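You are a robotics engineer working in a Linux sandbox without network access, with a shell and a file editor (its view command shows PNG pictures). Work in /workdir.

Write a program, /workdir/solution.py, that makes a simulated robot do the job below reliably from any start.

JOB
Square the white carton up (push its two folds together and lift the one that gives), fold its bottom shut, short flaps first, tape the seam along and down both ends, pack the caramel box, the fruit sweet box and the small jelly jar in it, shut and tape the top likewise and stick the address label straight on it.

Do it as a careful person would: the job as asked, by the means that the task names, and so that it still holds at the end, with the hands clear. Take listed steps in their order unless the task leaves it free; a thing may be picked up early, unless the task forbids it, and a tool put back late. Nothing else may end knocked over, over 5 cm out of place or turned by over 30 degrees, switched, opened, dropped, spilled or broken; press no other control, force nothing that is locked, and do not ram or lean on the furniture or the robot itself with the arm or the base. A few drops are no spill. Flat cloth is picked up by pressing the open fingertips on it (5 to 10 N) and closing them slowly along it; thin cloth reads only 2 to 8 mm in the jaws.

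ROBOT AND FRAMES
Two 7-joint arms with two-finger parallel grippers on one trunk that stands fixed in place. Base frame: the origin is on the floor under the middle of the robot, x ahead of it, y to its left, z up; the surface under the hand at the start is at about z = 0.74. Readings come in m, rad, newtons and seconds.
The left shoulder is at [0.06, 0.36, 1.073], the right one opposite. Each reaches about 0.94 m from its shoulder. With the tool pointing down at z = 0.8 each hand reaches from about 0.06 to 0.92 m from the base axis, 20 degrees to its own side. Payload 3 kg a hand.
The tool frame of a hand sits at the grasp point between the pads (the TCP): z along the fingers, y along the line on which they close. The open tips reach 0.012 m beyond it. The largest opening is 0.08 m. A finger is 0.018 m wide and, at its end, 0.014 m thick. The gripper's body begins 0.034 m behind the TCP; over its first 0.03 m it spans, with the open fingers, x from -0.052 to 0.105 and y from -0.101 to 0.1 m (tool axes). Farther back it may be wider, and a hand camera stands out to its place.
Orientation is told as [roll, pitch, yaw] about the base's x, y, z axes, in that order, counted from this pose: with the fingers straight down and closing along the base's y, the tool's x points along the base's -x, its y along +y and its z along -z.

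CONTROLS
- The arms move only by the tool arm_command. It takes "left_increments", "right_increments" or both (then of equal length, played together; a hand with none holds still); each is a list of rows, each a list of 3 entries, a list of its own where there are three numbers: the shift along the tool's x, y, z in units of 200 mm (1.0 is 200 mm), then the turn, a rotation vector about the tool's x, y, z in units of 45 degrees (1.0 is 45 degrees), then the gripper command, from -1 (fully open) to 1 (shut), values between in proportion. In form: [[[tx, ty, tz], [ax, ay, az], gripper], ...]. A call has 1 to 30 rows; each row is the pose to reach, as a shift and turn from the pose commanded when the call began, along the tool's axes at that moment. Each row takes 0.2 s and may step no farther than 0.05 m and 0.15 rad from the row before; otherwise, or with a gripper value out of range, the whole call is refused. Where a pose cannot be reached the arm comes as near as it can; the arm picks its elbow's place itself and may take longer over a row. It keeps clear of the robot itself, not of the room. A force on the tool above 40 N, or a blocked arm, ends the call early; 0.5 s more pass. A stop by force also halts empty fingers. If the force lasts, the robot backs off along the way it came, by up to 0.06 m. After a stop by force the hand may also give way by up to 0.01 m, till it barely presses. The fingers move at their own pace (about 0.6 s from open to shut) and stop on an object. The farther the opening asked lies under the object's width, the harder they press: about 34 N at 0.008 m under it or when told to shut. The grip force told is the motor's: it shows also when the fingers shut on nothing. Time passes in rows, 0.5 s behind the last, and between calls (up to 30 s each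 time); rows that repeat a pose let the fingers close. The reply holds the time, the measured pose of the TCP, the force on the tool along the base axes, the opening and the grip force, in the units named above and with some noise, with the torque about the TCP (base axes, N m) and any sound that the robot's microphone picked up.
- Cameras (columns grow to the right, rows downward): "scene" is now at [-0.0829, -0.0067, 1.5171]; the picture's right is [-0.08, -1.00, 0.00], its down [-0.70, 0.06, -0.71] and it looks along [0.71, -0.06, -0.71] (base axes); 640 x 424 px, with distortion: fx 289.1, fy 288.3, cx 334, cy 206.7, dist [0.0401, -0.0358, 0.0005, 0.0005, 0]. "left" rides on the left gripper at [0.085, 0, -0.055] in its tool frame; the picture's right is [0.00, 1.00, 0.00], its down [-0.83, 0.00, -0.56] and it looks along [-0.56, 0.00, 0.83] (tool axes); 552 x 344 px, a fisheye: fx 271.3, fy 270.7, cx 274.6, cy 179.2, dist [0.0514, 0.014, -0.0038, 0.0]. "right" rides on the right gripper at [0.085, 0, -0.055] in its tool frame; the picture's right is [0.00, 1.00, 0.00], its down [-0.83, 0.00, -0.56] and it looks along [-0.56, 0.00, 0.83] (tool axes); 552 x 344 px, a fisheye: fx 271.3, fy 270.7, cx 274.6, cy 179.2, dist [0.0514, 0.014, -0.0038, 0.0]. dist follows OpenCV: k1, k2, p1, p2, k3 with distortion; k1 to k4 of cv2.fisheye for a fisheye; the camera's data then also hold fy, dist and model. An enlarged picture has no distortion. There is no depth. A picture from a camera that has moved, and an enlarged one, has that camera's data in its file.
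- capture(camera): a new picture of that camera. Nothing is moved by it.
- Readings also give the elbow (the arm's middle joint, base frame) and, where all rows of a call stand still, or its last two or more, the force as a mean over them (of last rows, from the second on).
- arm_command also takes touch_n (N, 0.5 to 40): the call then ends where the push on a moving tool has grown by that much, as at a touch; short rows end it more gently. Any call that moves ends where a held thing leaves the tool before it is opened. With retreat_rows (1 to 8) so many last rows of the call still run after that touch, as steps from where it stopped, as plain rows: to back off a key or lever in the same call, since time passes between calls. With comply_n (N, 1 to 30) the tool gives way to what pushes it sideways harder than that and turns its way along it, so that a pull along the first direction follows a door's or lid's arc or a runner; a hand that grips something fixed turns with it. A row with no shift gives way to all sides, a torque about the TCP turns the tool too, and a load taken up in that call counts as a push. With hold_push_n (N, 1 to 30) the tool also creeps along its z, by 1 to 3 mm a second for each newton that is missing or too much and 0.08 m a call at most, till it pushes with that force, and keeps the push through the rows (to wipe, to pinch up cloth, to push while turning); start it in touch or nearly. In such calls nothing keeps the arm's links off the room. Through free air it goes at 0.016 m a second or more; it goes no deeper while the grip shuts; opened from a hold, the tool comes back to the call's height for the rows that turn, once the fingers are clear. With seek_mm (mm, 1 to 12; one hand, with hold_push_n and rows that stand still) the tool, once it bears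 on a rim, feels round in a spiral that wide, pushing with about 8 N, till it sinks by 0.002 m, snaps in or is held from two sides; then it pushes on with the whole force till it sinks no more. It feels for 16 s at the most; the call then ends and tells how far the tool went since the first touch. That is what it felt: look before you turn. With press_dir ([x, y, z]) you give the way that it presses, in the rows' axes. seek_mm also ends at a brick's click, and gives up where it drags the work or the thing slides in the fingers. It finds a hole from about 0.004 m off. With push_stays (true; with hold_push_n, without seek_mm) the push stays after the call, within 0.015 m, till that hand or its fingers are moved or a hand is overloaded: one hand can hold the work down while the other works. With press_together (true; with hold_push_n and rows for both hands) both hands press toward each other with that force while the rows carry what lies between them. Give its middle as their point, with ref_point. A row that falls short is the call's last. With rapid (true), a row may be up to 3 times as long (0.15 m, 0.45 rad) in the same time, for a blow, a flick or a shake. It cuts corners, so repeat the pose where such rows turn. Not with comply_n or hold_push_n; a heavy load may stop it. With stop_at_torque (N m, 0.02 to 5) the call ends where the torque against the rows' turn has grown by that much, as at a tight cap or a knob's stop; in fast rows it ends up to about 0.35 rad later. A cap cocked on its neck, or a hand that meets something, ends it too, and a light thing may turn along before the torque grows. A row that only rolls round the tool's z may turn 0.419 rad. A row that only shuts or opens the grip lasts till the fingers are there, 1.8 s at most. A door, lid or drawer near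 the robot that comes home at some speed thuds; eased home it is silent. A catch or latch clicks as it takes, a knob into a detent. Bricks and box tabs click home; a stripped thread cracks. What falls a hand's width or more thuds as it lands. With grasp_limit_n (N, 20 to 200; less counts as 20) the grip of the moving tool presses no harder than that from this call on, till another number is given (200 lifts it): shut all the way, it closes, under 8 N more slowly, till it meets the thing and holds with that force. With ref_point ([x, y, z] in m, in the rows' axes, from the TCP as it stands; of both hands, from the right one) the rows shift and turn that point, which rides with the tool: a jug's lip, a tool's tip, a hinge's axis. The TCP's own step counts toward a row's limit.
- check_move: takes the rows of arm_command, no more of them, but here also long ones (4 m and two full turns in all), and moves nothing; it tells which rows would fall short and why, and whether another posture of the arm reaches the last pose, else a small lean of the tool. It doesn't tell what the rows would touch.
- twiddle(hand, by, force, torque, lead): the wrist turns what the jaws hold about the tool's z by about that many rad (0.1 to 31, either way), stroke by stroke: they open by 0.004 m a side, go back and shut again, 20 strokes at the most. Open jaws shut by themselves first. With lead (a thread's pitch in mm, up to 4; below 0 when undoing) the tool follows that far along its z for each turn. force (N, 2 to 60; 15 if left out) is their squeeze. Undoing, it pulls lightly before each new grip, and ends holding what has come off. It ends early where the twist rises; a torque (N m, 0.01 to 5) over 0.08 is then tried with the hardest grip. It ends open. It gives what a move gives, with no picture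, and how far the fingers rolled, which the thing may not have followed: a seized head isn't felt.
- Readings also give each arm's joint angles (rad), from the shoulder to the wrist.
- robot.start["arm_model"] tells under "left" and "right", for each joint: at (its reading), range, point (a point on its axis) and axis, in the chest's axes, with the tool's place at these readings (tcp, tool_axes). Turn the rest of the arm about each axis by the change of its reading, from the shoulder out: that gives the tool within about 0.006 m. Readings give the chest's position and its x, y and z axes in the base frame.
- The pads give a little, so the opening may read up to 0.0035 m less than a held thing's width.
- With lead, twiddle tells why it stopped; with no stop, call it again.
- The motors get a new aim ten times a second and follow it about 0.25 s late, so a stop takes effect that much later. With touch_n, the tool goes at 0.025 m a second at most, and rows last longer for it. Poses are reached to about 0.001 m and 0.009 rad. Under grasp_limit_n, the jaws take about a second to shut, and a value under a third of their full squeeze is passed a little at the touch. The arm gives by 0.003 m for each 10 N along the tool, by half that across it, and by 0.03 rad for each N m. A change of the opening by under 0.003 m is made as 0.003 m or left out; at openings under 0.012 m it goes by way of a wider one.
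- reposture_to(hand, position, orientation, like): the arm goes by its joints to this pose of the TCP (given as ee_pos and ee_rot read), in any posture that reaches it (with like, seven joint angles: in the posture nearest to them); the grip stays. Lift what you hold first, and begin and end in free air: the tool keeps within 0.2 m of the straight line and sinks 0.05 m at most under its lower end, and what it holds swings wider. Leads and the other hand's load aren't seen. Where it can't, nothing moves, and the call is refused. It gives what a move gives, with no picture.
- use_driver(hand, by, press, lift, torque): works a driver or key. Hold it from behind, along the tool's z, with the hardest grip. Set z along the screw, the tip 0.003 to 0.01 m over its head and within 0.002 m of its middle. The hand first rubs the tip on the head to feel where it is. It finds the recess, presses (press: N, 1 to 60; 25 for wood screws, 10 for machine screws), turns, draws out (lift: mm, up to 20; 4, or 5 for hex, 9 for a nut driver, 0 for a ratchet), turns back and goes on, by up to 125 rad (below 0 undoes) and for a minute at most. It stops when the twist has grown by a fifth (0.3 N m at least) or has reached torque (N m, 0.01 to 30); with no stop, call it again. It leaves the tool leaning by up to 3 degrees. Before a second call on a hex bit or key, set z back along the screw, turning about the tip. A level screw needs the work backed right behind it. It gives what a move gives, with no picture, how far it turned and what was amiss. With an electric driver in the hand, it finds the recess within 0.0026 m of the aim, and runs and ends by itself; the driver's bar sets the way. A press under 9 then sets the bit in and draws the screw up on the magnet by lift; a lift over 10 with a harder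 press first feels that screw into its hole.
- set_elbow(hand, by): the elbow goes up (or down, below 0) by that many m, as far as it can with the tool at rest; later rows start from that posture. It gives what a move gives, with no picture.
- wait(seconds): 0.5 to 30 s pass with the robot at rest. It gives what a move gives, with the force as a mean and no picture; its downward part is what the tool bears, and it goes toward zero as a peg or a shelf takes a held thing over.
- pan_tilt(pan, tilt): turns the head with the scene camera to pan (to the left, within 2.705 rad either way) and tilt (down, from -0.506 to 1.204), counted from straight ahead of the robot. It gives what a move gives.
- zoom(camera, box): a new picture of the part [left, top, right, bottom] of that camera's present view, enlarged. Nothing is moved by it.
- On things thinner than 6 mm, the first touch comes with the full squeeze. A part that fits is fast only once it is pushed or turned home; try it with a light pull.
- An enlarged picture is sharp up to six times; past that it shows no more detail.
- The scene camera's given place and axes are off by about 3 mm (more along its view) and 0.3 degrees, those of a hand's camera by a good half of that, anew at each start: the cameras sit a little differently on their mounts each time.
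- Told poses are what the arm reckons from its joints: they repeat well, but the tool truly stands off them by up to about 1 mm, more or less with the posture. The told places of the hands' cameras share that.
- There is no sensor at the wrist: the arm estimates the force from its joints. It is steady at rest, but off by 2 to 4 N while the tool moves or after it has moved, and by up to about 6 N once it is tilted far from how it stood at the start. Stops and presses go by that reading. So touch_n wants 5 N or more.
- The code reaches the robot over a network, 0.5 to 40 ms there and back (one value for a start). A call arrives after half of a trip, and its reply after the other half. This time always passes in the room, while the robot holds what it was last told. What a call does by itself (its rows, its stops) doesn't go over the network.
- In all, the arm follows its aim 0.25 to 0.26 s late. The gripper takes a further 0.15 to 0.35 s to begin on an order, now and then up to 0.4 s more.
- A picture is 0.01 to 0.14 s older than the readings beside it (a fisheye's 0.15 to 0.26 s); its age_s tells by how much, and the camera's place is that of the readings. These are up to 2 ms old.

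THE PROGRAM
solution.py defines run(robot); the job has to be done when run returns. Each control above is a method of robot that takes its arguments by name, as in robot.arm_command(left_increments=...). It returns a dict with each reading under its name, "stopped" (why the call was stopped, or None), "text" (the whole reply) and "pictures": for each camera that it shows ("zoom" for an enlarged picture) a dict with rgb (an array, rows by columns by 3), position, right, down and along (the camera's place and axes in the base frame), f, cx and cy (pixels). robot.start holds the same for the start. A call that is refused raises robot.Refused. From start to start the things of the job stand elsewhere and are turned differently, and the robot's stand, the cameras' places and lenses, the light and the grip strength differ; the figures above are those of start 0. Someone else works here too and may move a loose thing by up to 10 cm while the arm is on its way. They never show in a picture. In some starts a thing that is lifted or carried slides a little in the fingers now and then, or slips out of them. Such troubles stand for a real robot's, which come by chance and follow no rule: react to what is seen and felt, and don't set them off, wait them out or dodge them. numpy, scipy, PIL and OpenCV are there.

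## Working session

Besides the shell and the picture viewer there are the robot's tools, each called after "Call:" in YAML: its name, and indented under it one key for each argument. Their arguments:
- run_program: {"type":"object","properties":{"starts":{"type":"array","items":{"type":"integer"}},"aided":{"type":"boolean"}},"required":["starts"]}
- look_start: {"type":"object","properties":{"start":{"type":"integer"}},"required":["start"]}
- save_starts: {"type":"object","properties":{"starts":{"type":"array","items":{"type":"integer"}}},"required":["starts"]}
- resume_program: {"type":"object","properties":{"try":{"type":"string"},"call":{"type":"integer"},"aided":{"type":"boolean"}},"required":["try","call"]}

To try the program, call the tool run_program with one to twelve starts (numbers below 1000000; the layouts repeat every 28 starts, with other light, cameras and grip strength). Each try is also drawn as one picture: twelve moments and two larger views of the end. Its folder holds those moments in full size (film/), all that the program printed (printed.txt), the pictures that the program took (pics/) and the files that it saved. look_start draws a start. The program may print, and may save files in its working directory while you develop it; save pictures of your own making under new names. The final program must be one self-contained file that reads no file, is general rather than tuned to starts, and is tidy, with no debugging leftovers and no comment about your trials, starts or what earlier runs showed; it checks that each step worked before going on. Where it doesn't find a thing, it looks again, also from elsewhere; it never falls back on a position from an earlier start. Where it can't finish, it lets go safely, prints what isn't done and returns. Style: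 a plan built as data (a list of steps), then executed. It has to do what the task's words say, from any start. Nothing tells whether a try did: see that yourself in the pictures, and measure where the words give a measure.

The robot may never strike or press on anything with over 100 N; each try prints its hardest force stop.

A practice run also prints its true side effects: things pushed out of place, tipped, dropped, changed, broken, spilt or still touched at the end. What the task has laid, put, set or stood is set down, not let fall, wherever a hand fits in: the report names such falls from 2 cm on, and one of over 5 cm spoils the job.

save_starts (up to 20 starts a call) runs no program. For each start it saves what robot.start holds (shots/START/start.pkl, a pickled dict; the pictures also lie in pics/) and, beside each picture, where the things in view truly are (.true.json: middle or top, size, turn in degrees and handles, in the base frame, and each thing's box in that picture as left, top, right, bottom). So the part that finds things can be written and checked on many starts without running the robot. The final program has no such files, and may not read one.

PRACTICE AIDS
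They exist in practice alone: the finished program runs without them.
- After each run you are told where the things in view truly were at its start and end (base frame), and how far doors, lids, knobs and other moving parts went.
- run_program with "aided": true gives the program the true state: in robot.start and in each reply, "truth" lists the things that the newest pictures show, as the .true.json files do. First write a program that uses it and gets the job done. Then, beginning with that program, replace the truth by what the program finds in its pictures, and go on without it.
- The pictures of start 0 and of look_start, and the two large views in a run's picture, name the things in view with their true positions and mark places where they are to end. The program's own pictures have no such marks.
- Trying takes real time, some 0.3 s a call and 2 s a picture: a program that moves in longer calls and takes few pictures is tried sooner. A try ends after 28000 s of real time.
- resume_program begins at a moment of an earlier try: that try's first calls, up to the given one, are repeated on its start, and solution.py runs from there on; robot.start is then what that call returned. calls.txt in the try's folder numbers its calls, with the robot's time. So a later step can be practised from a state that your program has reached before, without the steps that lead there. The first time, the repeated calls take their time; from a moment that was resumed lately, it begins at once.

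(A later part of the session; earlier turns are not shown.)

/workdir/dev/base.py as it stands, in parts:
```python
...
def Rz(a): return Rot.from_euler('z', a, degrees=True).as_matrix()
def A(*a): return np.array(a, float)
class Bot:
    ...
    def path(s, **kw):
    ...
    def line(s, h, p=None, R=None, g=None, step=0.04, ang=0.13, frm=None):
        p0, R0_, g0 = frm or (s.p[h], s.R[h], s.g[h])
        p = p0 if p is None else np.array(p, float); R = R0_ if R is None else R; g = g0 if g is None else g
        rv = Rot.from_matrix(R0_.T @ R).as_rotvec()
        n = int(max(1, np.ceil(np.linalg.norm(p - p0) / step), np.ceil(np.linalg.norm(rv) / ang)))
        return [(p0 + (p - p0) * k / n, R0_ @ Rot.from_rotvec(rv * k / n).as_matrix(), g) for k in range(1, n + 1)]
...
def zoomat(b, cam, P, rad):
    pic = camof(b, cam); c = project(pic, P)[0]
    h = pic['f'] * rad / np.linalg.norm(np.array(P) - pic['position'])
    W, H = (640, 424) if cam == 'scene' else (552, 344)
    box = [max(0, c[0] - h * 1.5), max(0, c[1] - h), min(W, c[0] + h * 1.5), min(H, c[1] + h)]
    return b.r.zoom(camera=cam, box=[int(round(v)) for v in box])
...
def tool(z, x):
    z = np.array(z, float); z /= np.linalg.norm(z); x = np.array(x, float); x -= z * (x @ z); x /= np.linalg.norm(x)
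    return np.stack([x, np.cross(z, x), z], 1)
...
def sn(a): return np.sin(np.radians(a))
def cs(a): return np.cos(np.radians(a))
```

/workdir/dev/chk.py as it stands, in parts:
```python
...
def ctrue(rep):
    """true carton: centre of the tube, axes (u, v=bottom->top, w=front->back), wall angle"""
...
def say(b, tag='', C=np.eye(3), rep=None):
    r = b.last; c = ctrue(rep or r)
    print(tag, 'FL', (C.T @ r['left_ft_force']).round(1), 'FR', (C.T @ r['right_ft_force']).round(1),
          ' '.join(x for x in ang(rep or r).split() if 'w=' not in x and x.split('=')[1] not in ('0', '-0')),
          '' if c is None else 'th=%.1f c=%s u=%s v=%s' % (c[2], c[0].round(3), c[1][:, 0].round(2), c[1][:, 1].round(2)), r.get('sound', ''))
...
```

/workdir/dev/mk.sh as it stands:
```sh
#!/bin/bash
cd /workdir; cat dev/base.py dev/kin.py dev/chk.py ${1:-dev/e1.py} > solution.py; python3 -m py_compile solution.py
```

```bash
cd /workdir; cat dev/kin.py; cat dev/chk.py; cat dev/e1.py; cat dev/off.py dev/lay.py
```

```text
# ---- arm model (right arm; the left one is its mirror image)
DH = [(0, 0, 0), (0, 0, -1), (0, 0.316, 1), (0.0825, 0, 1), (-0.0825, 0.384, -1), (0, 0, 1), (0.088, 0, 1)]
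Q_LO = A(-2.862, -1.728, -2.862, 0.105, -2.862, -0.576, -3.648)
Q_HI = A(2.862, 1.728, 2.862, 3.037, 2.862, 3.124, 2.077)
Q_SIGN = A(1, 1, 1, -1, 1, -1, 1)
Q_ZERO = A(0, 0, 0, 0, 0, np.pi, 0)
Q_HOME = A(0.0, 0.1, 0.0, 2.1, 0.0, 0.95, 0.0)
SHOULDER = A(0.06, -0.36, 1.0732)
MIRROR = np.diag([1.0, -1.0, 1.0])
def frames(q):
    p, R, out = SHOULDER, np.eye(3), []
    for (a, d, s), t in zip(DH, Q_ZERO + Q_SIGN * q):
        c, n = np.cos(t), np.sin(t)
        if s == 0: step, turn = A(a, 0, d), np.array([[c, -n, 0], [n, c, 0], [0, 0, 1]])
        else: step, turn = A(a, -s * d, 0), np.array([[c, -n, 0], [0, 0, -s], [s * n, s * c, 0]])
        p = p + R @ step; R = R @ turn; out.append((p, R))
    out.append((p + R[:, 2] * 0.207, R @ np.diag([-1.0, -1.0, 1.0])))
    return out
def fk(h, q):
    p, R = frames(np.array(q))[-1]
    return (p, R) if h == 'right' else (MIRROR @ p, MIRROR @ R @ MIRROR)
def ik(h, p, R, q, iters=30, pull=0.0, home=Q_HOME):
    if h == 'left': p, R = MIRROR @ p, MIRROR @ R @ MIRROR
    q = np.array(q, float)
    for i in range(iters):
        F = frames(q); tp, tR = F[-1]
        e = np.r_[p - tp, 0.3 * cv2.Rodrigues(R @ tR.T)[0][:, 0]]
        err = np.linalg.norm(e)
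        if err < 2e-4 and (pull == 0 or i > iters // 2): break
        Z = np.array([f[1][:, 2] for f in F[:7]]) * Q_SIGN[:, None]
        J = np.vstack([np.cross(Z, tp - np.array([f[0] for f in F[:7]])).T, 0.3 * Z.T])
        free = np.ones(7)
        for _ in range(2):
            Jf = J * free
            Ji = Jf.T @ np.linalg.inv(Jf @ Jf.T + 2e-4 * np.eye(6))
            dq = Ji @ e
            if pull and i <= iters // 2: dq += free * ((np.eye(7) - Ji @ Jf) @ (pull * (home - q)))
            stuck = ((q <= Q_LO + 1e-6) & (dq < 0)) | ((q >= Q_HI - 1e-6) & (dq > 0))
            if not stuck.any(): break
            free[stuck] = 0
        q = np.clip(q + dq * min(1, 0.4 / (np.abs(dq).max() + 1e-9)), Q_LO, Q_HI)
    return q, err
ARM_BALLS = [(2, (0, 0, -0.2), 0.065), (2, (0, 0, -0.1), 0.06), (2, (0.08, 0.06, 0), 0.06), (3, (0, 0, 0.06), 0.06), (3, (0, 0, 0), 0.06),
             (3, (-0.08, 0.08, 0), 0.06), (4, (0, 0, -0.22), 0.06), (4, (0, 0.045, -0.17), 0.05), (4, (0, 0.08, -0.11), 0.035),
             (4, (0, 0.09, -0.06), 0.035), (4, (0, 0.07, 0), 0.06), (5, (0, 0, 0), 0.055), (5, (0.088, 0.035, 0), 0.048), (5, (0.088, -0.01, 0), 0.05),
             (5, (0.045, 0.02, 0), 0.055), (6, (0, 0, 0.075), 0.046)]
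def hand_balls(g):
    B = [(x, y, z, 0.016) for y in np.linspace(-0.086, 0.086, 9) for x, z in ((-0.008, -0.05), (0.008, -0.05), (-0.016, -0.085), (0.016, -0.085))]
    B += [(x, y, z, 0.008) for x in (0.075, 0.097) for y in (-0.01, 0.01) for z in (-0.043, -0.067)] + [(0.055, 0, -0.08, 0.012)]
    for s in (-1, 1):
        B += [(0, s * (g / 2 + 0.006), 0.003, 0.009), (0, s * (g / 2 + 0.008), -0.01, 0.009), (0, s * (g / 2 + 0.015), -0.024, 0.011)]
    return np.array(B)
def balls(h, q, g=0.08):
    F = frames(np.array(q)); H = hand_balls(g)
    P = np.vstack([[F[k][0] + F[k][1] @ A(*c) for k, c, _ in ARM_BALLS], F[7][0] + H[:, :3] @ F[7][1].T])
    return (P if h == 'right' else P @ MIRROR), np.r_[[r for *_, r in ARM_BALLS], H[:, 3]]
def box_gap(P, r, box):
    c, R, half = box
    d = np.abs((P - c) @ R) - half
    return np.linalg.norm(np.maximum(d, 0), axis=1) + np.minimum(d.max(1), 0) - r
def world_boxes(T):
    W = {'table': (A(1.0, 0, 0.64), np.eye(3), A(0.6, 1.5, 0.1))}
    for n, t in T.items():
        if 'size' in t and 'centre' in t and 'carton' not in n and 'label' != n.split()[-1] and t.get('tilt', 0) < 5:
            R = Rz(t['yaw']); c = np.array(t['centre'])
            if 'gun' in n:
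                W['roll'] = (c + R @ A(0.037, 0.008, 0), R, A(0.054, 0.054, 0.029)); W['handle'] = (c + R @ A(-0.092, -0.018, 0), R, A(0.062, 0.011, 0.017))
                W['roller'] = (c + R @ A(0.13, -0.04, 0), R, A(0.024, 0.024, 0.026))
            else: W[n] = (c, R, np.array(t['size']) / 2)
    return W
def check(b, P, W):
    q = {h: np.array(b.last[h + '_joint angles']) for h in ('left', 'right')}; worst = {}
    for i in range(max(len(v) for v in P.values())):
        S = {}
        for h in q:
            g = b.g[h]
            if h in P:
                p, R, g = P[h][min(i, len(P[h]) - 1)]; q[h], e = ik(h, p, R, q[h])
                if e > 0.002: worst[h, 'reach'] = min(worst.get((h, 'reach'), (1, 0)), (-e, i))
            S[h] = balls(h, q[h], g)
            if h in P:
                for n, box in W.items():
                    d = box_gap(*S[h], box)[:-6]
                    if d.min() < 0.004: worst[h, n] = min(worst.get((h, n), (1, 0)), (round(d.min(), 4), i, int(d.argmin())))
        d = (np.linalg.norm(S['left'][0][:, None] - S['right'][0], axis=2) - S['left'][1][:, None] - S['right'][1]).min()
        if d < 0.02: worst['arms'] = min(worst.get('arms', (1, 0)), (round(d, 4), i))
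    return worst
_path = Bot.path
def _checked(s, **kw):
    s.T = getattr(s, 'T', {}); s.T.update(truth(s.r.start) if not s.T else {}); s.T.update(truth(s.last))
    W = {k: v for k, v in world_boxes(s.T).items() if k not in getattr(s, 'skip', ())}
    w = check(s, {h: kw[h] for h in ('left', 'right') if h in kw}, W)
    if w:
        print('  CHECK', w)
        if 'touch_n' not in kw and any(v[0] < -0.003 and k[1] != 'reach' for k, v in w.items()): raise SystemExit('collision')
    return _path(s, **kw)
Bot.path = _checked
def ctrue(rep):
    """true carton: centre of the tube, axes (u, v=bottom->top, w=front->back), wall angle"""
    T = truth(rep); th = None
    for n, f in (('left wall', 0), ('right wall', 0), ('back wall', 1)):
        if 'white carton ' + n in T: th = T['white carton ' + n]['now']; th = 180 - th if f else th
    if th is None: th = 90.0
    e = A(cs(th), 0, sn(th)); nr = A(sn(th), 0, -cs(th)); X, Y, Z = np.eye(3)
    mid = {'front': -e * 0.085 - Z * 0.00175, 'back': e * 0.085 + Z * 0.00175, 'right': X * 0.12 + nr * 0.00175, 'left': -X * 0.12 - nr * 0.00175}
    M, P = [], []
    for n, t in T.items():
        wd = n.split()
        if n == 'white carton': M.append(mid['front']); P.append(t['centre'])
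        elif wd[-1] == 'wall':
            M.append(mid[wd[2]]); P.append(t['centre'])
            M.append({'right': X * 0.12 - e * 0.085, 'back': X * 0.12 + e * 0.085, 'left': -X * 0.12 + e * 0.085}[wd[2]]); P.append(t['pivot'])
        elif wd[-1] == 'flap':
            M.append(mid[wd[2]] + Y * (0.0495 if wd[2] in ('left', 'right') else 0.053) * (1 if wd[3] == 'top' else -1)); P.append(t['pivot'])
    if len(M) < 3: return None
    M, P = np.array(M), np.array(P)
    R = Rot.align_vectors(P - P.mean(0), M - M.mean(0))[0].as_matrix()
    return P.mean(0) - R @ M.mean(0), R, th, np.abs((M - M.mean(0)) @ R.T + P.mean(0) - P).max()
def say(b, tag='', C=np.eye(3), rep=None):
    r = b.last; c = ctrue(rep or r)
    print(tag, 'FL', (C.T @ r['left_ft_force']).round(1), 'FR', (C.T @ r['right_ft_force']).round(1),
          ' '.join(x for x in ang(rep or r).split() if 'w=' not in x and x.split('=')[1] not in ('0', '-0')),
          '' if c is None else 'th=%.1f c=%s u=%s v=%s' % (c[2], c[0].round(3), c[1][:, 0].round(2), c[1][:, 1].round(2)), r.get('sound', ''))
np.set_printoptions(suppress=True, linewidth=200)
def run(robot):
    b = Bot(robot); b.skip = ['table']
    b.go('right', [0.45, -0.5, 1.05])
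    b.go('left', [0.6, 0.34, 0.95], R0, 0.0)
    for yaw, a, roll in [(-90, 60, 0), (-90, 72, 0), (-90, 72, 20), (-90, 72, -20), (-90, 60, 45), (-90, 45, 80), (-90, 70, 80), (90, 35, 0), (90, 60, 0), (90, 60, 25)]:
        R = Rx(-a) @ Rz(yaw + (roll if yaw < 0 else -roll)) @ R0
        p = A(0.6, 0.34, 0.9)
        b.go('left', p, R)
        P, r = balls('left', b.last['left_joint angles'], 0.0)
        low = (P[:, 2] - r).min()
        d = R.T @ A(0, 0, -1); bump = max(d @ A(-0.055, y, -0.04) for y in (-0.1, 0.1))
        z = max(0.9 - (low - 0.74), 0.74 + bump) + 0.012
        b.go('left', [0.6, 0.34, z], step=0.02)
        for i in range(2):
            if b.go('left', b.p['left'] - A(0, 0, 0.05), step=0.002, touch_n=6)['stopped']: break
        print('dir', d.round(3), 'support %.4f' % (b.p['left'][2] - 0.74), 'model %.4f' % (0.9 - low), int((P[:, 2] - r).argmin()))
        if (a, roll) == (72, 0): zoomat(b, 'scene', b.p['left'] + A(0, 0.08, 0.03), 0.12)
        b.go('left', p)
import json,sys,glob
sys.path.insert(0,'/workdir/dev')
from base import *
def load(f):
    d=json.load(open(f.replace('.png','.json')))
    for k in ('position','right','down','along'): d[k]=np.array(d[k])
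    d['rgb']=cv2.imread(f)[:,:,::-1].copy(); return d
def rect(pic,o,ex,ey,xr,yr,res=0.0005,grid=0.01):
    xs=np.arange(xr[0],xr[1],res); ys=np.arange(yr[1],yr[0],-res)
    X,Y=np.meshgrid(xs,ys); P=np.array(o)+X[...,None]*np.array(ex)+Y[...,None]*np.array(ey)
    uv=project(pic,P.reshape(-1,3)).reshape(*X.shape,2).astype(np.float32)
    im=cv2.remap(pic['rgb'][:,:,::-1],uv[...,0],uv[...,1],cv2.INTER_LINEAR)
    if grid:
        ov=im.copy()
        for x in np.arange(np.ceil(xr[0]/grid),xr[1]/grid)*grid:
            c=int(round((x-xr[0])/res)); cv2.line(ov,(c,0),(c,im.shape[0]),(0,255,0),1); cv2.putText(im,'%d'%round(x*1000),(c+1,10),0,0.3,(0,255,255),1)
        for y in np.arange(np.ceil(yr[0]/grid),yr[1]/grid)*grid:
            c=int(round((yr[1]-y)/res)); cv2.line(ov,(0,c),(im.shape[1],c),(0,255,0),1); cv2.putText(im,'%d'%round(y*1000),(0,c-1),0,0.3,(0,255,255),1)
        im=cv2.addWeighted(im,0.8,ov,0.2,0)
    return im
def tri(*obs):
    M=np.zeros((3,3)); v=np.zeros(3)
    for pic,px in obs:
        d=rays(pic,px)[0]; Q=np.eye(3)-np.outer(d,d); M+=Q; v+=Q@pic['position']
    return np.linalg.solve(M,v)
import sys; sys.path.insert(0,'/workdir/dev')
from off import *
import pickle
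def T0(s):
    T={}
    for c in ['scene','left','right']:
        for t in json.load(open(f'/workdir/shots/{s}/pics/000_{c}.true.json'))['things']: T.setdefault(t['name'],t)
    return T
def cframe(T):
    t=T['white carton inside']; R=Rz(t['yaw']); o=np.array(t['top'])+R[:,1]*0.0475; o[2]=0.74
    return o,R
if __name__=='__main__':
    ims=[]
    for s in range(28):
        T=T0(s); o,R=cframe(T)
        pic=load(f'shots/{s}/pics/000_scene.png')
        im=rect(pic,o,R[:,0],R[:,1],(-0.55,0.75),(-0.3,0.6),0.004,0)
        cv2.putText(im,'%d  %.2f %.2f %d'%(s,o[0],o[1],T['white carton inside']['yaw']+90),(3,im.shape[0]-5),0,0.4,(0,255,255),1)
        out=[]
        for n in ['caramel box','fruit sweet box','small jelly jar','red tape gun','label feeder','leaflet']:
            if n in T:
                t=T[n]; c=R.T@(np.array(t['centre'])-o); Q=R.T@Rz(t['yaw'])
                cs=np.array([c+Q@A(a*t['size'][0]/2,b*t['size'][1]/2,0) for a,b in[(1,1),(1,-1),(-1,-1),(-1,1)]])
                cv2.polylines(im,[np.int32(np.stack([(cs[:,0]+0.55)/0.004,(0.6-cs[:,1])/0.004],1))],True,(0,255,0))
                if 'gun' in n: out.append('gun gap %.3f v %.3f yaw %d'%((c+Q@A(0.037,0.008,0))[0]-0.054-0.292,(c+Q@A(0.037,0.008,0))[1],t['yaw']-T['white carton inside']['yaw']-90))
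                elif 'feed' in n or 'leaf' in n: out.append('%s %.2f %.2f %d'%(n[:4],c[0],c[1],t['yaw']-T['white carton inside']['yaw']))
                else: out.append('%.3f@%.2f'%(-0.122-cs[:,0].max(),c[1]))
        print(s,' | '.join(out)); ims.append(im)
    cv2.imwrite('view/m.png',np.vstack([np.hstack(ims[i:i+6]+[ims[0]*0]*(6-len(ims[i:i+6]))) for i in range(0,28,6)]))
```

View /workdir/start0/pics/000_scene.png

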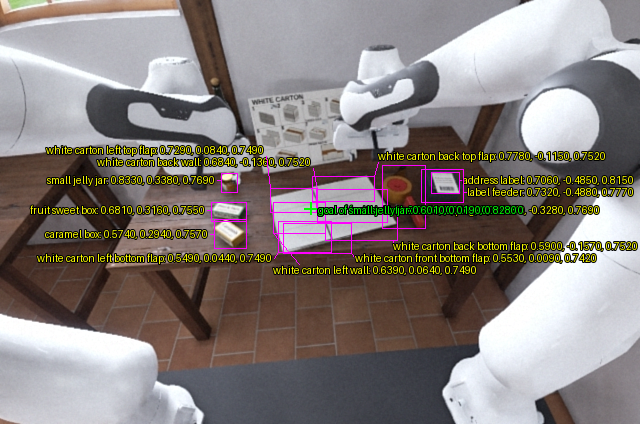

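```bash
cd /workdir; python3 dev/lay.py; nproc; free -g; cat shots/0/pics/000_scene.true.json | head -c 7000; ls runs/018_start20; tail -5 runs/018_start20/calls.txt | cut -c1-200
```

```text
0 0.103@-0.01 | 0.090@0.10 | 0.107@0.25 | gun gap 0.012 v 0.006 yaw -9 | labe 0.52 -0.03 -20
1 -0.023@0.20 | 0.067@0.10 | 0.151@-0.08
2 0.104@-0.14 | 0.137@-0.03 | 0.032@-0.05 | gun gap 0.021 v 0.071 yaw 0 | labe 0.51 -0.05 0
3 0.144@-0.08 | 0.019@0.13 | 0.150@0.14 | gun gap 0.020 v 0.071 yaw 0
4 0.047@0.26 | 0.212@0.14 | 0.089@-0.03 | labe 0.53 -0.02 -3
5 0.084@0.02 | 0.041@0.14 | 0.069@0.28 | gun gap 0.013 v -0.009 yaw -17 | labe 0.51 -0.13 -15
6 0.092@-0.01 | 0.171@0.12 | -0.019@0.18 | gun gap 0.000 v -0.034 yaw -16 | labe 0.48 -0.24 -26
7 0.018@-0.05 | 0.080@0.08 | 0.101@-0.06 | gun gap 0.018 v 0.082 yaw 5
8 0.142@-0.06 | 0.072@0.02 | 0.127@0.11 | gun gap 0.020 v 0.071 yaw 0 | labe 0.50 -0.05 0
9 0.048@-0.07 | 0.072@0.09 | 0.007@0.21 | gun gap 0.016 v 0.047 yaw 1 | labe 0.53 -0.02 -11 | leaf 0.12 0.34 -6
10 0.051@0.05 | 0.111@0.20 | -0.009@0.16 | gun gap 0.057 v 0.075 yaw -16 | labe 0.55 -0.06 -41
11 0.162@-0.05 | 0.137@0.10 | 0.081@0.24 | gun gap 0.000 v 0.090 yaw -2 | leaf 0.07 0.43 12
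12 0.106@-0.13 | 0.166@0.03 | 0.061@0.16 | gun gap 0.020 v 0.071 yaw 0 | labe 0.50 -0.05 0
13 0.032@0.16 | 0.039@-0.03 | -0.051@0.19 | gun gap 0.021 v 0.069 yaw 0 | labe 0.50 -0.06 0
14 0.020@-0.10 | 0.154@-0.01 | 0.010@0.18 | gun gap 0.021 v 0.071 yaw 0 | labe 0.51 -0.05 0
15 0.142@0.13 | 0.016@0.00 | 0.181@-0.01 | gun gap 0.020 v 0.072 yaw 0 | labe 0.50 -0.05 0
16 0.050@-0.01 | 0.173@0.06 | 0.123@0.19 | gun gap 0.018 v 0.026 yaw -21
17 0.082@-0.07 | 0.114@0.10 | 0.228@0.16 | gun gap -0.013 v 0.172 yaw 2
18 0.038@-0.06 | 0.124@0.13 | 0.007@0.14 | gun gap 0.043 v 0.071 yaw -5 | labe 0.55 -0.08 4
19 0.035@-0.09 | 0.155@0.04 | 0.066@0.16 | gun gap 0.021 v 0.072 yaw 0 | labe 0.51 -0.05 0
20 0.040@0.19 | 0.111@0.06 | -0.160@0.31 | gun gap 0.083 v 0.154 yaw -13 | labe 0.51 -0.17 -16
21 0.158@-0.07 | 0.106@0.01 | 0.132@0.18 | gun gap 0.020 v 0.073 yaw 0 | labe 0.51 -0.05 0
22 0.161@-0.10 | -0.009@0.21 | 0.054@0.08 | gun gap 0.020 v 0.073 yaw 0 | labe 0.50 -0.05 0
23 0.021@0.05 | 0.147@-0.01 | 0.081@0.15 | gun gap -0.008 v 0.154 yaw -7
24 0.142@-0.10 | 0.009@-0.06 | 0.135@0.18 | gun gap 0.021 v 0.067 yaw 0 | labe 0.51 -0.06 0
25 0.189@-0.07 | 0.125@0.02 | 0.018@-0.04
26 0.113@-0.12 | 0.124@0.19 | 0.027@0.19 | gun gap 0.020 v 0.072 yaw 0 | labe 0.51 -0.05 0
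27 0.061@0.02 | 0.118@0.16 | 0.013@0.14 | gun gap 0.026 v 0.060 yaw -17 | labe 0.55 -0.09 9
2
               total        used        free      shared  buff/cache   available
Mem:               3           0           3           0           0           3
Swap:              0           0           0
{"time_s": 0.0, "things": [{"name": "white carton", "centre": [0.647, 0.03, 0.742], "size": [0.24, 0.106, 0.004], "yaw": -77.0, "tilt": 0, "foot_top_z": [0.74, 0.743]}, {"name": "caramel box", "centre": [0.574, 0.294, 0.757], "size": [0.095, 0.052, 0.034], "yaw": -132.0, "tilt": 0, "foot_top_z": [0.74, 0.774], "box": [214, 219, 246, 248]}, {"name": "white carton inside", "top": [0.601, 0.019, 0.828], "size": [0.228, 0.158], "yaw": -77.0}, {"name": "fruit sweet box", "centre": [0.681, 0.316, 0.755], "size": [0.11, 0.048, 0.03], "yaw": -108.0, "tilt": 0, "foot_top_z": [0.74, 0.77], "box": [211, 202, 246, 221]}, {"name": "small jelly jar", "centre": [0.833, 0.338, 0.769], "size": [0.052, 0.052, 0.058], "yaw": -159.0, "tilt": 0, "foot_top_z": [0.74, 0.798], "box": [221, 173, 237, 192]}, {"name": "address label", "centre": [0.706, -0.485, 0.815], "size": [0.076, 0.114, 0.0], "yaw": -97.0, "tilt": 0, "foot_top_z": [0.814, 0.816], "box": [431, 172, 459, 193]}, {"name": "white carton back bottom flap", "centre": [0.59, -0.157, 0.752], "handles": [[0.565, -0.203, 0.752]], "moves": "turns", "axis": [0.22, -0.98, 0.0], "pivot": [0.632, -0.148, 0.752], "now": 0.0, "shut_open": [90.0, 0.0], "box": [325, 207, 397, 240]}, {"name": "white carton back wall", "centre": [0.684, -0.136, 0.752], "moves": "turns", "axis": [-0.98, -0.22, 0.0], "pivot": [0.711, -0.253, 0.75], "now": 178.0, "shut_open": [90.0, 0.0], "box": [317, 189, 387, 222]}, {"name": "red tape gun", "centre": [0.697, -0.328, 0.769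], "size": [0.307, 0.125, 0.058], "yaw": 4.0, "tilt": 0, "foot_top_z": [0.74, 0.798], "handles": [[0.605, -0.352, 0.769]], "box": [382, 165, 425, 228]}, {"name": "white carton back top flap", "centre": [0.778, -0.115, 0.752], "handles": [[0.812, -0.107, 0.752]], "moves": "turns", "axis": [-0.22, 0.98, 0.0], "pivot": [0.736, -0.124, 0.752], "now": 0.0, "shut_open": [90.0, 0.0], "box": [312, 176, 374, 201]}, {"name": "white carton front bottom flap", "centre": [0.553, 0.009, 0.742], "handles": [[0.51, 0.039, 0.742]], "moves": "turns", "axis": [-0.22, 0.98, 0.0], "pivot": [0.595, 0.018, 0.742], "now": 0.0, "shut_open": [90.0, 0.0], "box": [283, 223, 351, 253]}, {"name": "white carton left bottom flap", "centre": [0.549, 0.044, 0.749], "handles": [[0.521, 0.009, 0.75]], "moves": "turns", "axis": [0.22, -0.97, 0.03], "pivot": [0.591, 0.053, 0.749], "now": 0.0, "shut_open": [90.0, 0.0], "box": [278, 221, 331, 252]}, {"name": "white carton left wall", "centre": [0.639, 0.064, 0.749], "moves": "turns", "axis": [-0.98, -0.22, 0.0], "pivot": [0.658, -0.019, 0.75], "now": 2.0, "shut_open": [90.0, 0.0], "box": [273, 202, 325, 233]}, {"name": "white carton front top flap", "centre": [0.741, 0.051, 0.742], "handles": [[0.775, 0.059, 0.742]], "moves": "turns", "axis": [0.22, -0.98, 0.0], "pivot": [0.698, 0.041, 0.742], "now": 0.0, "shut_open": [90.0, 0.0]}, {"name": "white carton left top flap", "centre": [0.729, 0.084, 0.749], "handles": [[0.763, 0.092, 0.749]], "moves": "turns", "axis": [-0.22, 0.97, -0.03], "pivot": [0.687, 0.075, 0.749], "now": 0.0, "shut_open": [90.0, 0.0], "box": [270, 188, 316, 212]}, {"name": "label feeder", "centre": [0.732, -0.488, 0.777], "size": [0.12, 0.118, 0.075], "yaw": -97.0, "tilt": 0, "foot_top_z": [0.74, 0.815], "box": [421, 169, 463, 202]}]}calls.txt
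film
film.png
printed.txt
solution.py
54 103.0 s wait
55 105.1 s arm_command
56 106.2 s wait
57 106.9 s arm_command
58 127.4 s wait
```

View /workdir/view/m.png

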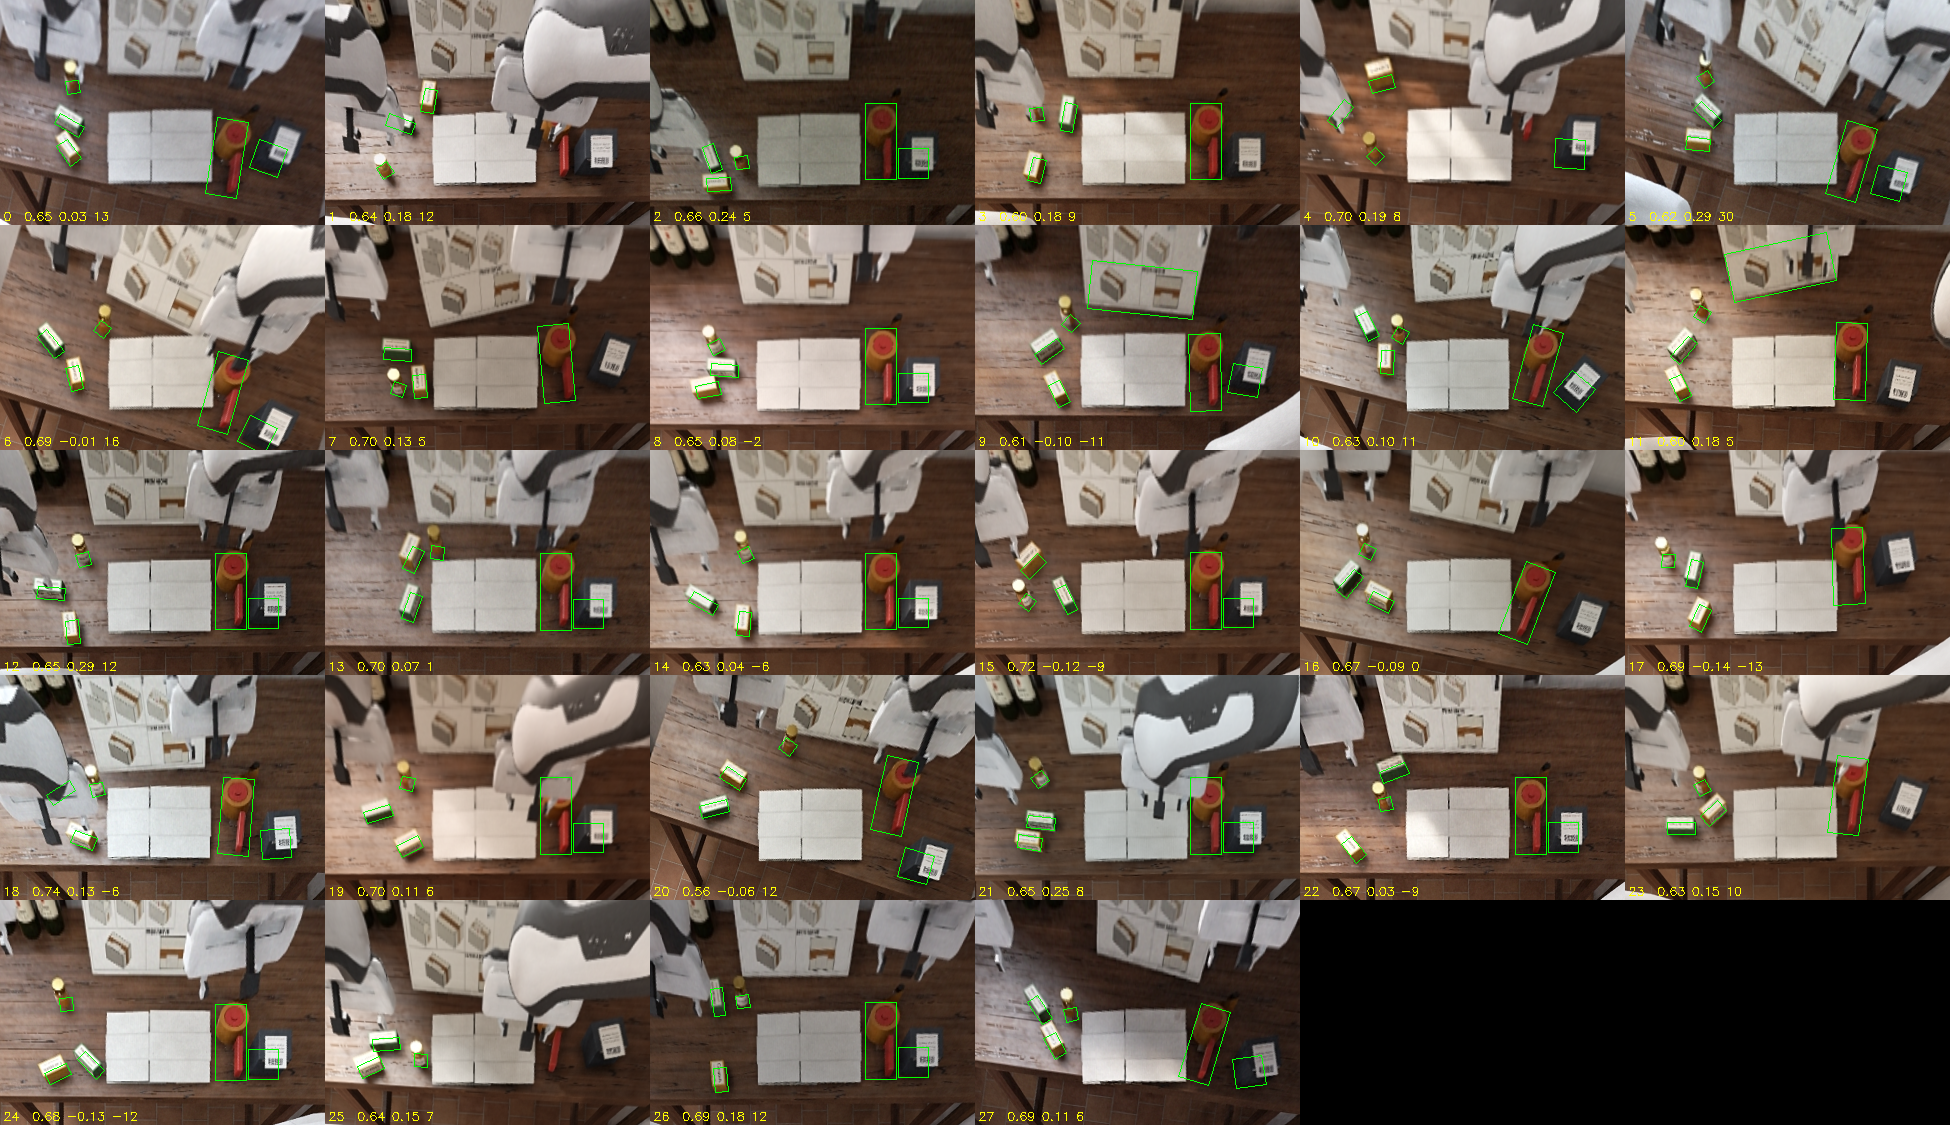

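```bash
cd /workdir; ls view; ls runs/*/pics | head -100; cat runs/018_start20/solution.py | sed -n '/^def run/,$p'; cat runs/014_start20/solution.py | sed -n '/^def run/,$p'; cat runs/012_start20/solution.py | sed -n '/^def run/,$p'
```

```text
m.png
m2.png
runs/011_start20/pics:
000_left.json
000_left.png
000_right.json
000_right.png
000_scene.json
000_scene.png
010_zoom.json
010_zoom.png
012_zoom.json
012_zoom.png
015_zoom.json
015_zoom.png
017_zoom.json
017_zoom.png
020_zoom.json
020_zoom.png
022_zoom.json
022_zoom.png
023_zoom.json
023_zoom.png

runs/012_start20/pics:
000_left.json
000_left.png
000_right.json
000_right.png
000_scene.json
000_scene.png
001_scene.json
001_scene.png
007_zoom.json
007_zoom.png
012_zoom.json
012_zoom.png

runs/013_start20/pics:
019_zoom.json
019_zoom.png
035_zoom.json
035_zoom.png

runs/014_start20/pics:
026_zoom.json
026_zoom.png
035_zoom.json
035_zoom.png

runs/019_start9/pics:
000_left.json
000_left.png
000_right.json
000_right.png
000_scene.json
000_scene.png
012_zoom.json
012_zoom.png
def run(robot):
    b = Bot(robot)
    C = Rz(-78); u, v, w = C.T; o = A(0.555, -0.053, 0.74)
    at = lambda a, c, d: o + C @ A(a, c, d)
    def now(): return ctrue(b.last)[2]
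    def say(t): globals()['say'](b, t, C)
    RR = tool(-w * cs(10) - u * sn(10), u)
    b.go('right', b.p['right'] + w * 0.02, R0); b.go('right', None, RR, 0.06)
    b.go('right', at(0.1, 0, 0.2)); b.go('right', at(0.1, 0, 0.17), step=0.003, touch_n=5); say('on')
    dn = lambda: (b.R['right'].T @ -w).tolist()
    b.path(right=[(b.p['right'], RR, 0.06)] * 4, hold_push_n=6, press_dir=dn())
    b.go('left', b.p['left'] - u * 0.2 + w * 0.1); say('left off')
    def arc(a1, F=6):
        a0 = now(); p0 = b.p['right']
        W = [(p0 + u * 0.17 * (cs(a) - cs(a0)) + w * 0.17 * (sn(a) - sn(a0)), RR, 0.06) for a in np.linspace(a0, a1, int(abs(a1 - a0) / 2) + 2)[1:]]
        b.path(right=W, **(dict(hold_push_n=F, press_dir=dn()) if F else {})); b.last = robot.wait(seconds=0.6); say('arc %d' % a1)
    arc(115); arc(130, 0); arc(145, 0); arc(160, 0)
    for t in (2, 10):
        b.last = robot.wait(seconds=t); say('wait %d' % t)
    p0 = b.p['right']; a0 = now()
    for a in range(150, 79, -10):
        b.go('right', p0 + u * 0.17 * (cs(a) - cs(a0)) + w * 0.17 * (sn(a) - sn(a0)) + w * 0.0002 * (160 - a), step=0.004); b.last = robot.wait(seconds=0.6); say('up %d' % a)
    b.go('right', b.p['right'] + w * 0.03); say('free')
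    b.last = robot.wait(seconds=20); say('wait')
def run(robot):
    b = Bot(robot)
    C = Rz(-78); u, v, w = C.T; o = A(0.555, -0.053, 0.74)
    at = lambda a, c, d: o + C @ A(a, c, d)
    RR = tool(-w * cs(25) - u * sn(25), -u)
    def now(): return truth(b.last)['white carton left wall']['now']
    def fold(a): return at(0.1195 + 0.17 * cs(a), -0.01, 0.0035 + 0.17 * sn(a)) - RR @ A(0.0088, 0, 0.012)
    def arc(a0, a1): 
        b.path(right=[(fold(a), RR, 0.0) for a in np.linspace(a0, a1, int(abs(a1 - a0) / 1.5) + 2)[1:]]); r = b.last
        print(a1, now(), (C.T @ r['left_ft_force']).round(1), (C.T @ r['right_ft_force']).round(1), (C.T @ (truth(r)['white carton inside']['top'] - o)).round(3))
    arc(6, 10); arc(10, 20); arc(20, 35); arc(35, 50); arc(50, 65)
    RL = tool(-w * cs(21) + u * sn(21), -u)
    b.skip = ['table']
    b.go('left', b.p['left'] + b.R['left'] @ A(0.0088, 0, 0.012) - RL @ A(0.0088, 0, 0.012), RL)
    arc(65, 80); arc(80, 90)
    zoomat(b, 'scene', at(0.0, 0, 0.08), 0.2)
    for a in range(90, 35, -10): arc(a, a - 10)
    zoomat(b, 'scene', at(0.0, 0, 0.08), 0.2)
def run(robot):
    b = Bot(robot)
    def pd(d): return (b.R['right'].T @ d).tolist()
    V = -0.01
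    for tl, tr, hr in [(8, 25, 0.0105), (8, 5, 0.0100), (5, -8, 0.002), (4, 25, 0.009)]:
        T = truth(robot.capture(camera='scene')); t = T['white carton inside']; C = Rz(t['yaw']); u, v, w = C.T; o = np.array(t['top']) + v * 0.0475; o[2] = 0.74
        at = lambda a, c, d: o + C @ A(a, c, d)
        RL = tool(-w * cs(tl) + u * sn(tl), -u); RR = tool(-w * cs(tr) - u * sn(tr), -u)
        pr = at(0.3, V, hr) - RR @ A(0.0088, 0, 0.012)
        b.path(left=b.line('left', at(-0.135, V, 0.06), RL, 0.0), right=b.line('right', pr + w * 0.04, RR, 0.0))
        b.path(left=b.line('left', at(-0.135, V, 0.018), RL, 0.0, step=0.01), right=b.line('right', pr, RR, 0.0, step=0.01))
        b.go('left', at(-0.135, V, 0.005), step=0.002, touch_n=6)
        b.go('right', pr - u * 0.03, step=0.003, touch_n=6); show(b, 'push')
        zoomat(b, 'left', at(-0.125, V, 0), 0.03)
        for F in (10, 18, 26):
            b.path(right=[(b.p['right'] + w * 0.0003 * i, RR, 0.0) for i in range(1, 11)], hold_push_n=F, press_dir=pd(-u))
            now = truth(b.last)['white carton left wall']['now']
            print(tl, tr, hr, F, C.T @ (b.p['right'] - o), C.T @ (b.p['left'] - o), b.last['left_ft_force'], now)
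            if now > 6: break
        if now > 2.6: break
        b.go('right', b.p['right'] + u * 0.025, step=0.005)
    zoomat(b, 'scene', at(0.08, 0, 0.05), 0.2)
```

```bash
cd /workdir; python3 - <<'E'
import re
s=open('dev/kin.py').read()
s=s.replace("+ [(0.055, 0, -0.08, 0.012)]","+ [(0.055, 0, -0.08, 0.012), (-0.042, 0, -0.053, 0.013)]")
open('dev/kin.py','w').write(s)
E
cat > dev/e1.py <<'E'
Z = A(0, 0, 1)
def side_pose(c, u, d, s, gap=0.0, beta=45):
    R = tool(-s * u * cs(beta) + d * sn(beta), s * u)
    return c + s * u * (0.1235 + gap) - R @ A(-0.0088, 0, 0.012), R, 0.04
def run(robot):
    b = Bot(robot); b.skip = []
    rep = robot.capture(camera='scene')
    c, C, th, _ = ctrue(rep); u, v, w = C.T
    u = A(u[0], u[1], 0); v = np.cross(Z, u)
    print(c, u, th)
    d0 = -Z * cs(50) + v * sn(50)
    S = {'left': -1, 'right': 1}
    def both(f, step=0.04, **kw): return b.path(**{h: b.line(h, *f(S[h]), step=step) for h in S}, **kw)
    def up(t, dz): return t[0] + Z * dz, t[1], t[2]
    both(lambda s: up(side_pose(c, u, d0, s, 0.03), 0.16))
    both(lambda s: side_pose(c, u, d0, s, 0.03), 0.02)
    both(lambda s: side_pose(c, u, d0, s, 0.002), 0.005); say(b, 'near', C)
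    b.path(**{h: [(b.p[h], b.R[h], 0.04)] * 8 for h in S}, hold_push_n=8, press_together=True); say(b, 'press', C)
    print(b.last['text'][:300])
    print([((b.p[h] - side_pose(c, u, d0, S[h])[0]) @ C).round(4) for h in S])
    c1 = A(0.63, -0.09, 0.74 + 0.137); dyaw = 33
    P0 = {h: (b.p[h], b.R[h]) for h in S}
    def at(k, dz):
        Q = Rz(dyaw * k) @ Rot.from_rotvec(-u * np.pi / 2 * k).as_matrix()
        cc = c + (c1 - c) * k; cc[2] = 0.74 + 0.0885 * cs(90 * k) + 0.137 * sn(90 * k) + dz
        return {h: (cc + Q @ (P0[h][0] - c), Q @ P0[h][1], 0.04) for h in S}
    W = [at(0, z) for z in (0.005, 0.01, 0.02)] + [at(k, 0.02) for k in np.linspace(0, 1, 25)[1:]] + [at(1, z) for z in (0.012, 0.006)]
    b.path(**{h: [x[h] for x in W] for h in S}, hold_push_n=8, press_together=True); say(b, 'turned')
    zoomat(b, 'scene', c1, 0.22)
    b.path(**{h: b.line(h, b.p[h] - Z * 0.006, step=0.002) for h in S}); say(b, 'down')
    u1 = Rz(dyaw) @ u
    b.path(**{h: b.line(h, b.p[h] + S[h] * u1 * 0.02, step=0.003) for h in S}); say(b, 'free')
    b.path(**{h: b.line(h, b.p[h] + Z * 0.2) for h in S}); say(b, 'up')
    say(b, 'end', rep=zoomat(b, 'scene', c1, 0.22))
    print(b.last['left_joint angles'], b.last['right_joint angles'])
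E
dev/mk.sh
```

```text
(no output)
```

Call:
resume_program:
  try: "018_start20"
  call: 58
  aided: true

```text
start 20: the program ran to its end; ended at 147 s after 11 calls; force stops 3, the hardest at 48 N; side effects: none; picture: runs/020_start20/film.png
truly, at the start (base frame, m): white carton middle [0.556, -0.059, 0.742], turned -78.0 degrees; caramel box middle [0.693, 0.192, 0.757], turned 68.0 degrees; white carton inside top [0.51, -0.068, 0.828], turned -78.0 degrees; fruit sweet box middle [0.559, 0.241, 0.755], turned 117.0 degrees; small jelly jar middle [0.862, 0.005, 0.769], turned 155.0 degrees; address label middle [0.476, -0.594, 0.815], turned -94.0 degrees; white carton back bottom flap middle [0.496, -0.244, 0.752], turned to 0.0 degrees (shut 90.0, open 0.0); white carton back wall middle [0.59, -0.225, 0.752], turned to 178.0 degrees (shut 90.0, open 0.0); white carton left wall middle [0.549, -0.024, 0.749], turned to 2.0 degrees (shut 90.0, open 0.0); white carton left top flap middle [0.64, -0.006, 0.749], turned to 0.0 degrees (shut 90.0, open 0.0); white carton back top flap middle [0.685, -0.206, 0.752], turned to 0.0 degrees (shut 90.0, open 0.0); white carton left bottom flap middle [0.459, -0.043, 0.749], turned to 0.0 degrees (shut 90.0, open 0.0); white carton front top flap middle [0.651, -0.039, 0.742], turned to 0.0 degrees (shut 90.0, open 0.0); white carton front bottom flap middle [0.462, -0.078, 0.742], turned to 0.0 degrees (shut 90.0, open 0.0); red tape gun middle [0.759, -0.453, 0.769], turned -1.0 degrees; label feeder middle [0.502, -0.596, 0.777], turned -94.0 degrees
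truly, at the end (base frame, m): white carton middle [0.567, -0.093, 0.742], turned -52.0 degrees; caramel box middle [0.693, 0.192, 0.757], turned 68.0 degrees; fruit sweet box middle [0.559, 0.241, 0.755], turned 117.0 degrees; small jelly jar middle [0.862, 0.005, 0.769], turned 155.0 degrees; white carton right top flap middle [0.721, -0.142, 0.828], turned to 0.2 degrees (shut 90.0, open 0.0); white carton right wall middle [0.648, -0.198, 0.828], turned to 82.7 degrees (shut 90.0, open 0.0); white carton back top flap middle [0.656, -0.051, 0.913], turned to 1.5 degrees (shut 90.0, open 0.0); white carton back wall middle [0.58, -0.11, 0.914], turned to 97.3 degrees (shut 90.0, open 0.0); white carton left wall middle [0.499, -0.005, 0.828], turned to 82.7 degrees (shut 90.0, open 0.0); white carton left top flap middle [0.573, 0.05, 0.828], turned to 1.5 degrees (shut 90.0, open 0.0); white carton right bottom flap middle [0.575, -0.255, 0.828], turned to -0.0 degrees (shut 90.0, open 0.0); white carton left bottom flap middle [0.426, -0.062, 0.828], turned to 0.0 degrees (shut 90.0, open 0.0); white carton back bottom flap middle [0.504, -0.169, 0.914], turned to 0.1 degrees (shut 90.0, open 0.0); white carton front top flap middle [0.643, -0.034, 0.742], turned to 0.9 degrees (shut 90.0, open 0.0); white carton front bottom flap middle [0.49, -0.152, 0.742], turned to 0.9 degrees (shut 90.0, open 0.0); red tape gun middle [0.759, -0.453, 0.769], turned -1.0 degrees
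truly, parts that move: white carton back bottom flap turns from 90 (shut) to 0 (open) degrees: 0 at the start, 0 to 0.1 on the way, 0.1 at the end; white carton back wall turns from 90 (shut) to 0 (open) degrees: 178 at the start, 45 to 178 on the way, 97.3 at the end; white carton left wall turns from 90 (shut) to 0 (open) degrees: 2 at the start, 2 to 135 on the way, 82.7 at the end; white carton left top flap turns from 90 (shut) to 0 (open) degrees: 0 at the start, 0 to 1.5 on the way, 1.5 at the end; white carton back top flap turns from 90 (shut) to 0 (open) degrees: 0 at the start, 0 to 5 on the way, 1.5 at the end; white carton left bottom flap turns from 90 (shut) to 0 (open) degrees: 0 at the start, 0 to 0 on the way, 0 at the end; white carton front top flap turns from 90 (shut) to 0 (open) degrees: 0 at the start, 0 to 4.2 on the way, 0.9 at the end; white carton front bottom flap turns from 90 (shut) to 0 (open) degrees: 0 at the start, 0 to 0.9 on the way, 0.9 at the end
[ 0.56087066 -0.06770157  0.82824618] [ 0.2128194  -0.97709149  0.        ] 93.2
  CHECK {('left', 'reach'): (np.float64(-0.005258781340283041), 5)}
near FL [-2.4 -1.4  2.2] FR [-1.2  0.2  0.2] fbf=1 th=93.2 c=[ 0.561 -0.068  0.828] u=[ 0.21 -0.98  0.  ] v=[ 0.98  0.21 -0.  ] 
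press FL [-8.9 -0.2  3. ] FR [ 6.4  0.1 -1.4] fbf=1 th=90.2 c=[ 0.56  -0.064  0.829] u=[ 0.2  -0.98 -0.  ] v=[ 0.98  0.2  -0.  ] 
time: 137.6
left_ee_pos: [0.5317, 0.0711, 0.8306]
left_ee_rot: [1.024, -0.477, -2.015]
left_ft_force: [-2.1, 8.7, 3.0]
left_mean force: [-1.44, 5.01, 2.89]
left_torque: [0.17, 0.08, 0.22]
left_grip_width: 0.0396
left_grasp_force: 0.2
left_joint angles: [-1.716, -0.585, 2.316, 2.419, 2.862, 0.853, -3
[array([-0.0036,  0.0028,  0.0009]), array([-0.0034,  0.0005,  0.0003])]
  CHECK {('right', 'reach'): (np.float64(-0.07801390014826637), 26)}
turned FL [ 1.1  9.4 24.7] FR [ 5.4 -5.8 16.6] fbf=1 btf=4 th=81.6 c=[ 0.579 -0.098  0.831] u=[ 0.6 -0.8  0. ] v=[ 0.8   0.6  -0.07] 
down FL [-7.6  8.6  3.3] FR [  6.4 -10.8  24.7] fbf=1 btf=5 ftf=4 ltf=2 th=80.6 c=[ 0.58  -0.099  0.831] u=[ 0.6 -0.8  0. ] v=[ 0.8   0.6  -0.07] 
  CHECK {('right', 'reach'): (np.float64(-0.011306017368797586), 6)}
free FL [-1.   0.7  2.8] FR [ 3.8 -0.6 22.6] fbf=1 btf=3 ftf=4 ltf=2 th=81.4 c=[ 0.579 -0.099  0.831] u=[ 0.6 -0.8 -0. ] v=[ 0.8   0.6  -0.07] 
  CHECK {('right', 'reach'): (np.float64(-0.03790729238541563), 4)}
up FL [-3.2  0.3  2.9] FR [-0.4  2.9 -3. ] fbf=1 btf=2 ftf=1 ltf=2 th=82.7 c=[ 0.573 -0.102  0.828] u=[ 0.61 -0.79  0.  ] v=[0.79 0.61 0.  ] 
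end FL [-3.2  0.3  2.9] FR [-0.4  2.9 -3. ] fbf=1 btf=2 ftf=1 ltf=2 th=82.7 c=[ 0.573 -0.102  0.828] u=[ 0.61 -0.79  0.  ] v=[0.79 0.61 0.  ] 
[-1.829, -0.133, 2.386, 2.332, 1.67, 0.607, -1.539] [0.213, 1.265, -0.471, 0.433, 0.929, 2.215, -1.929]
```

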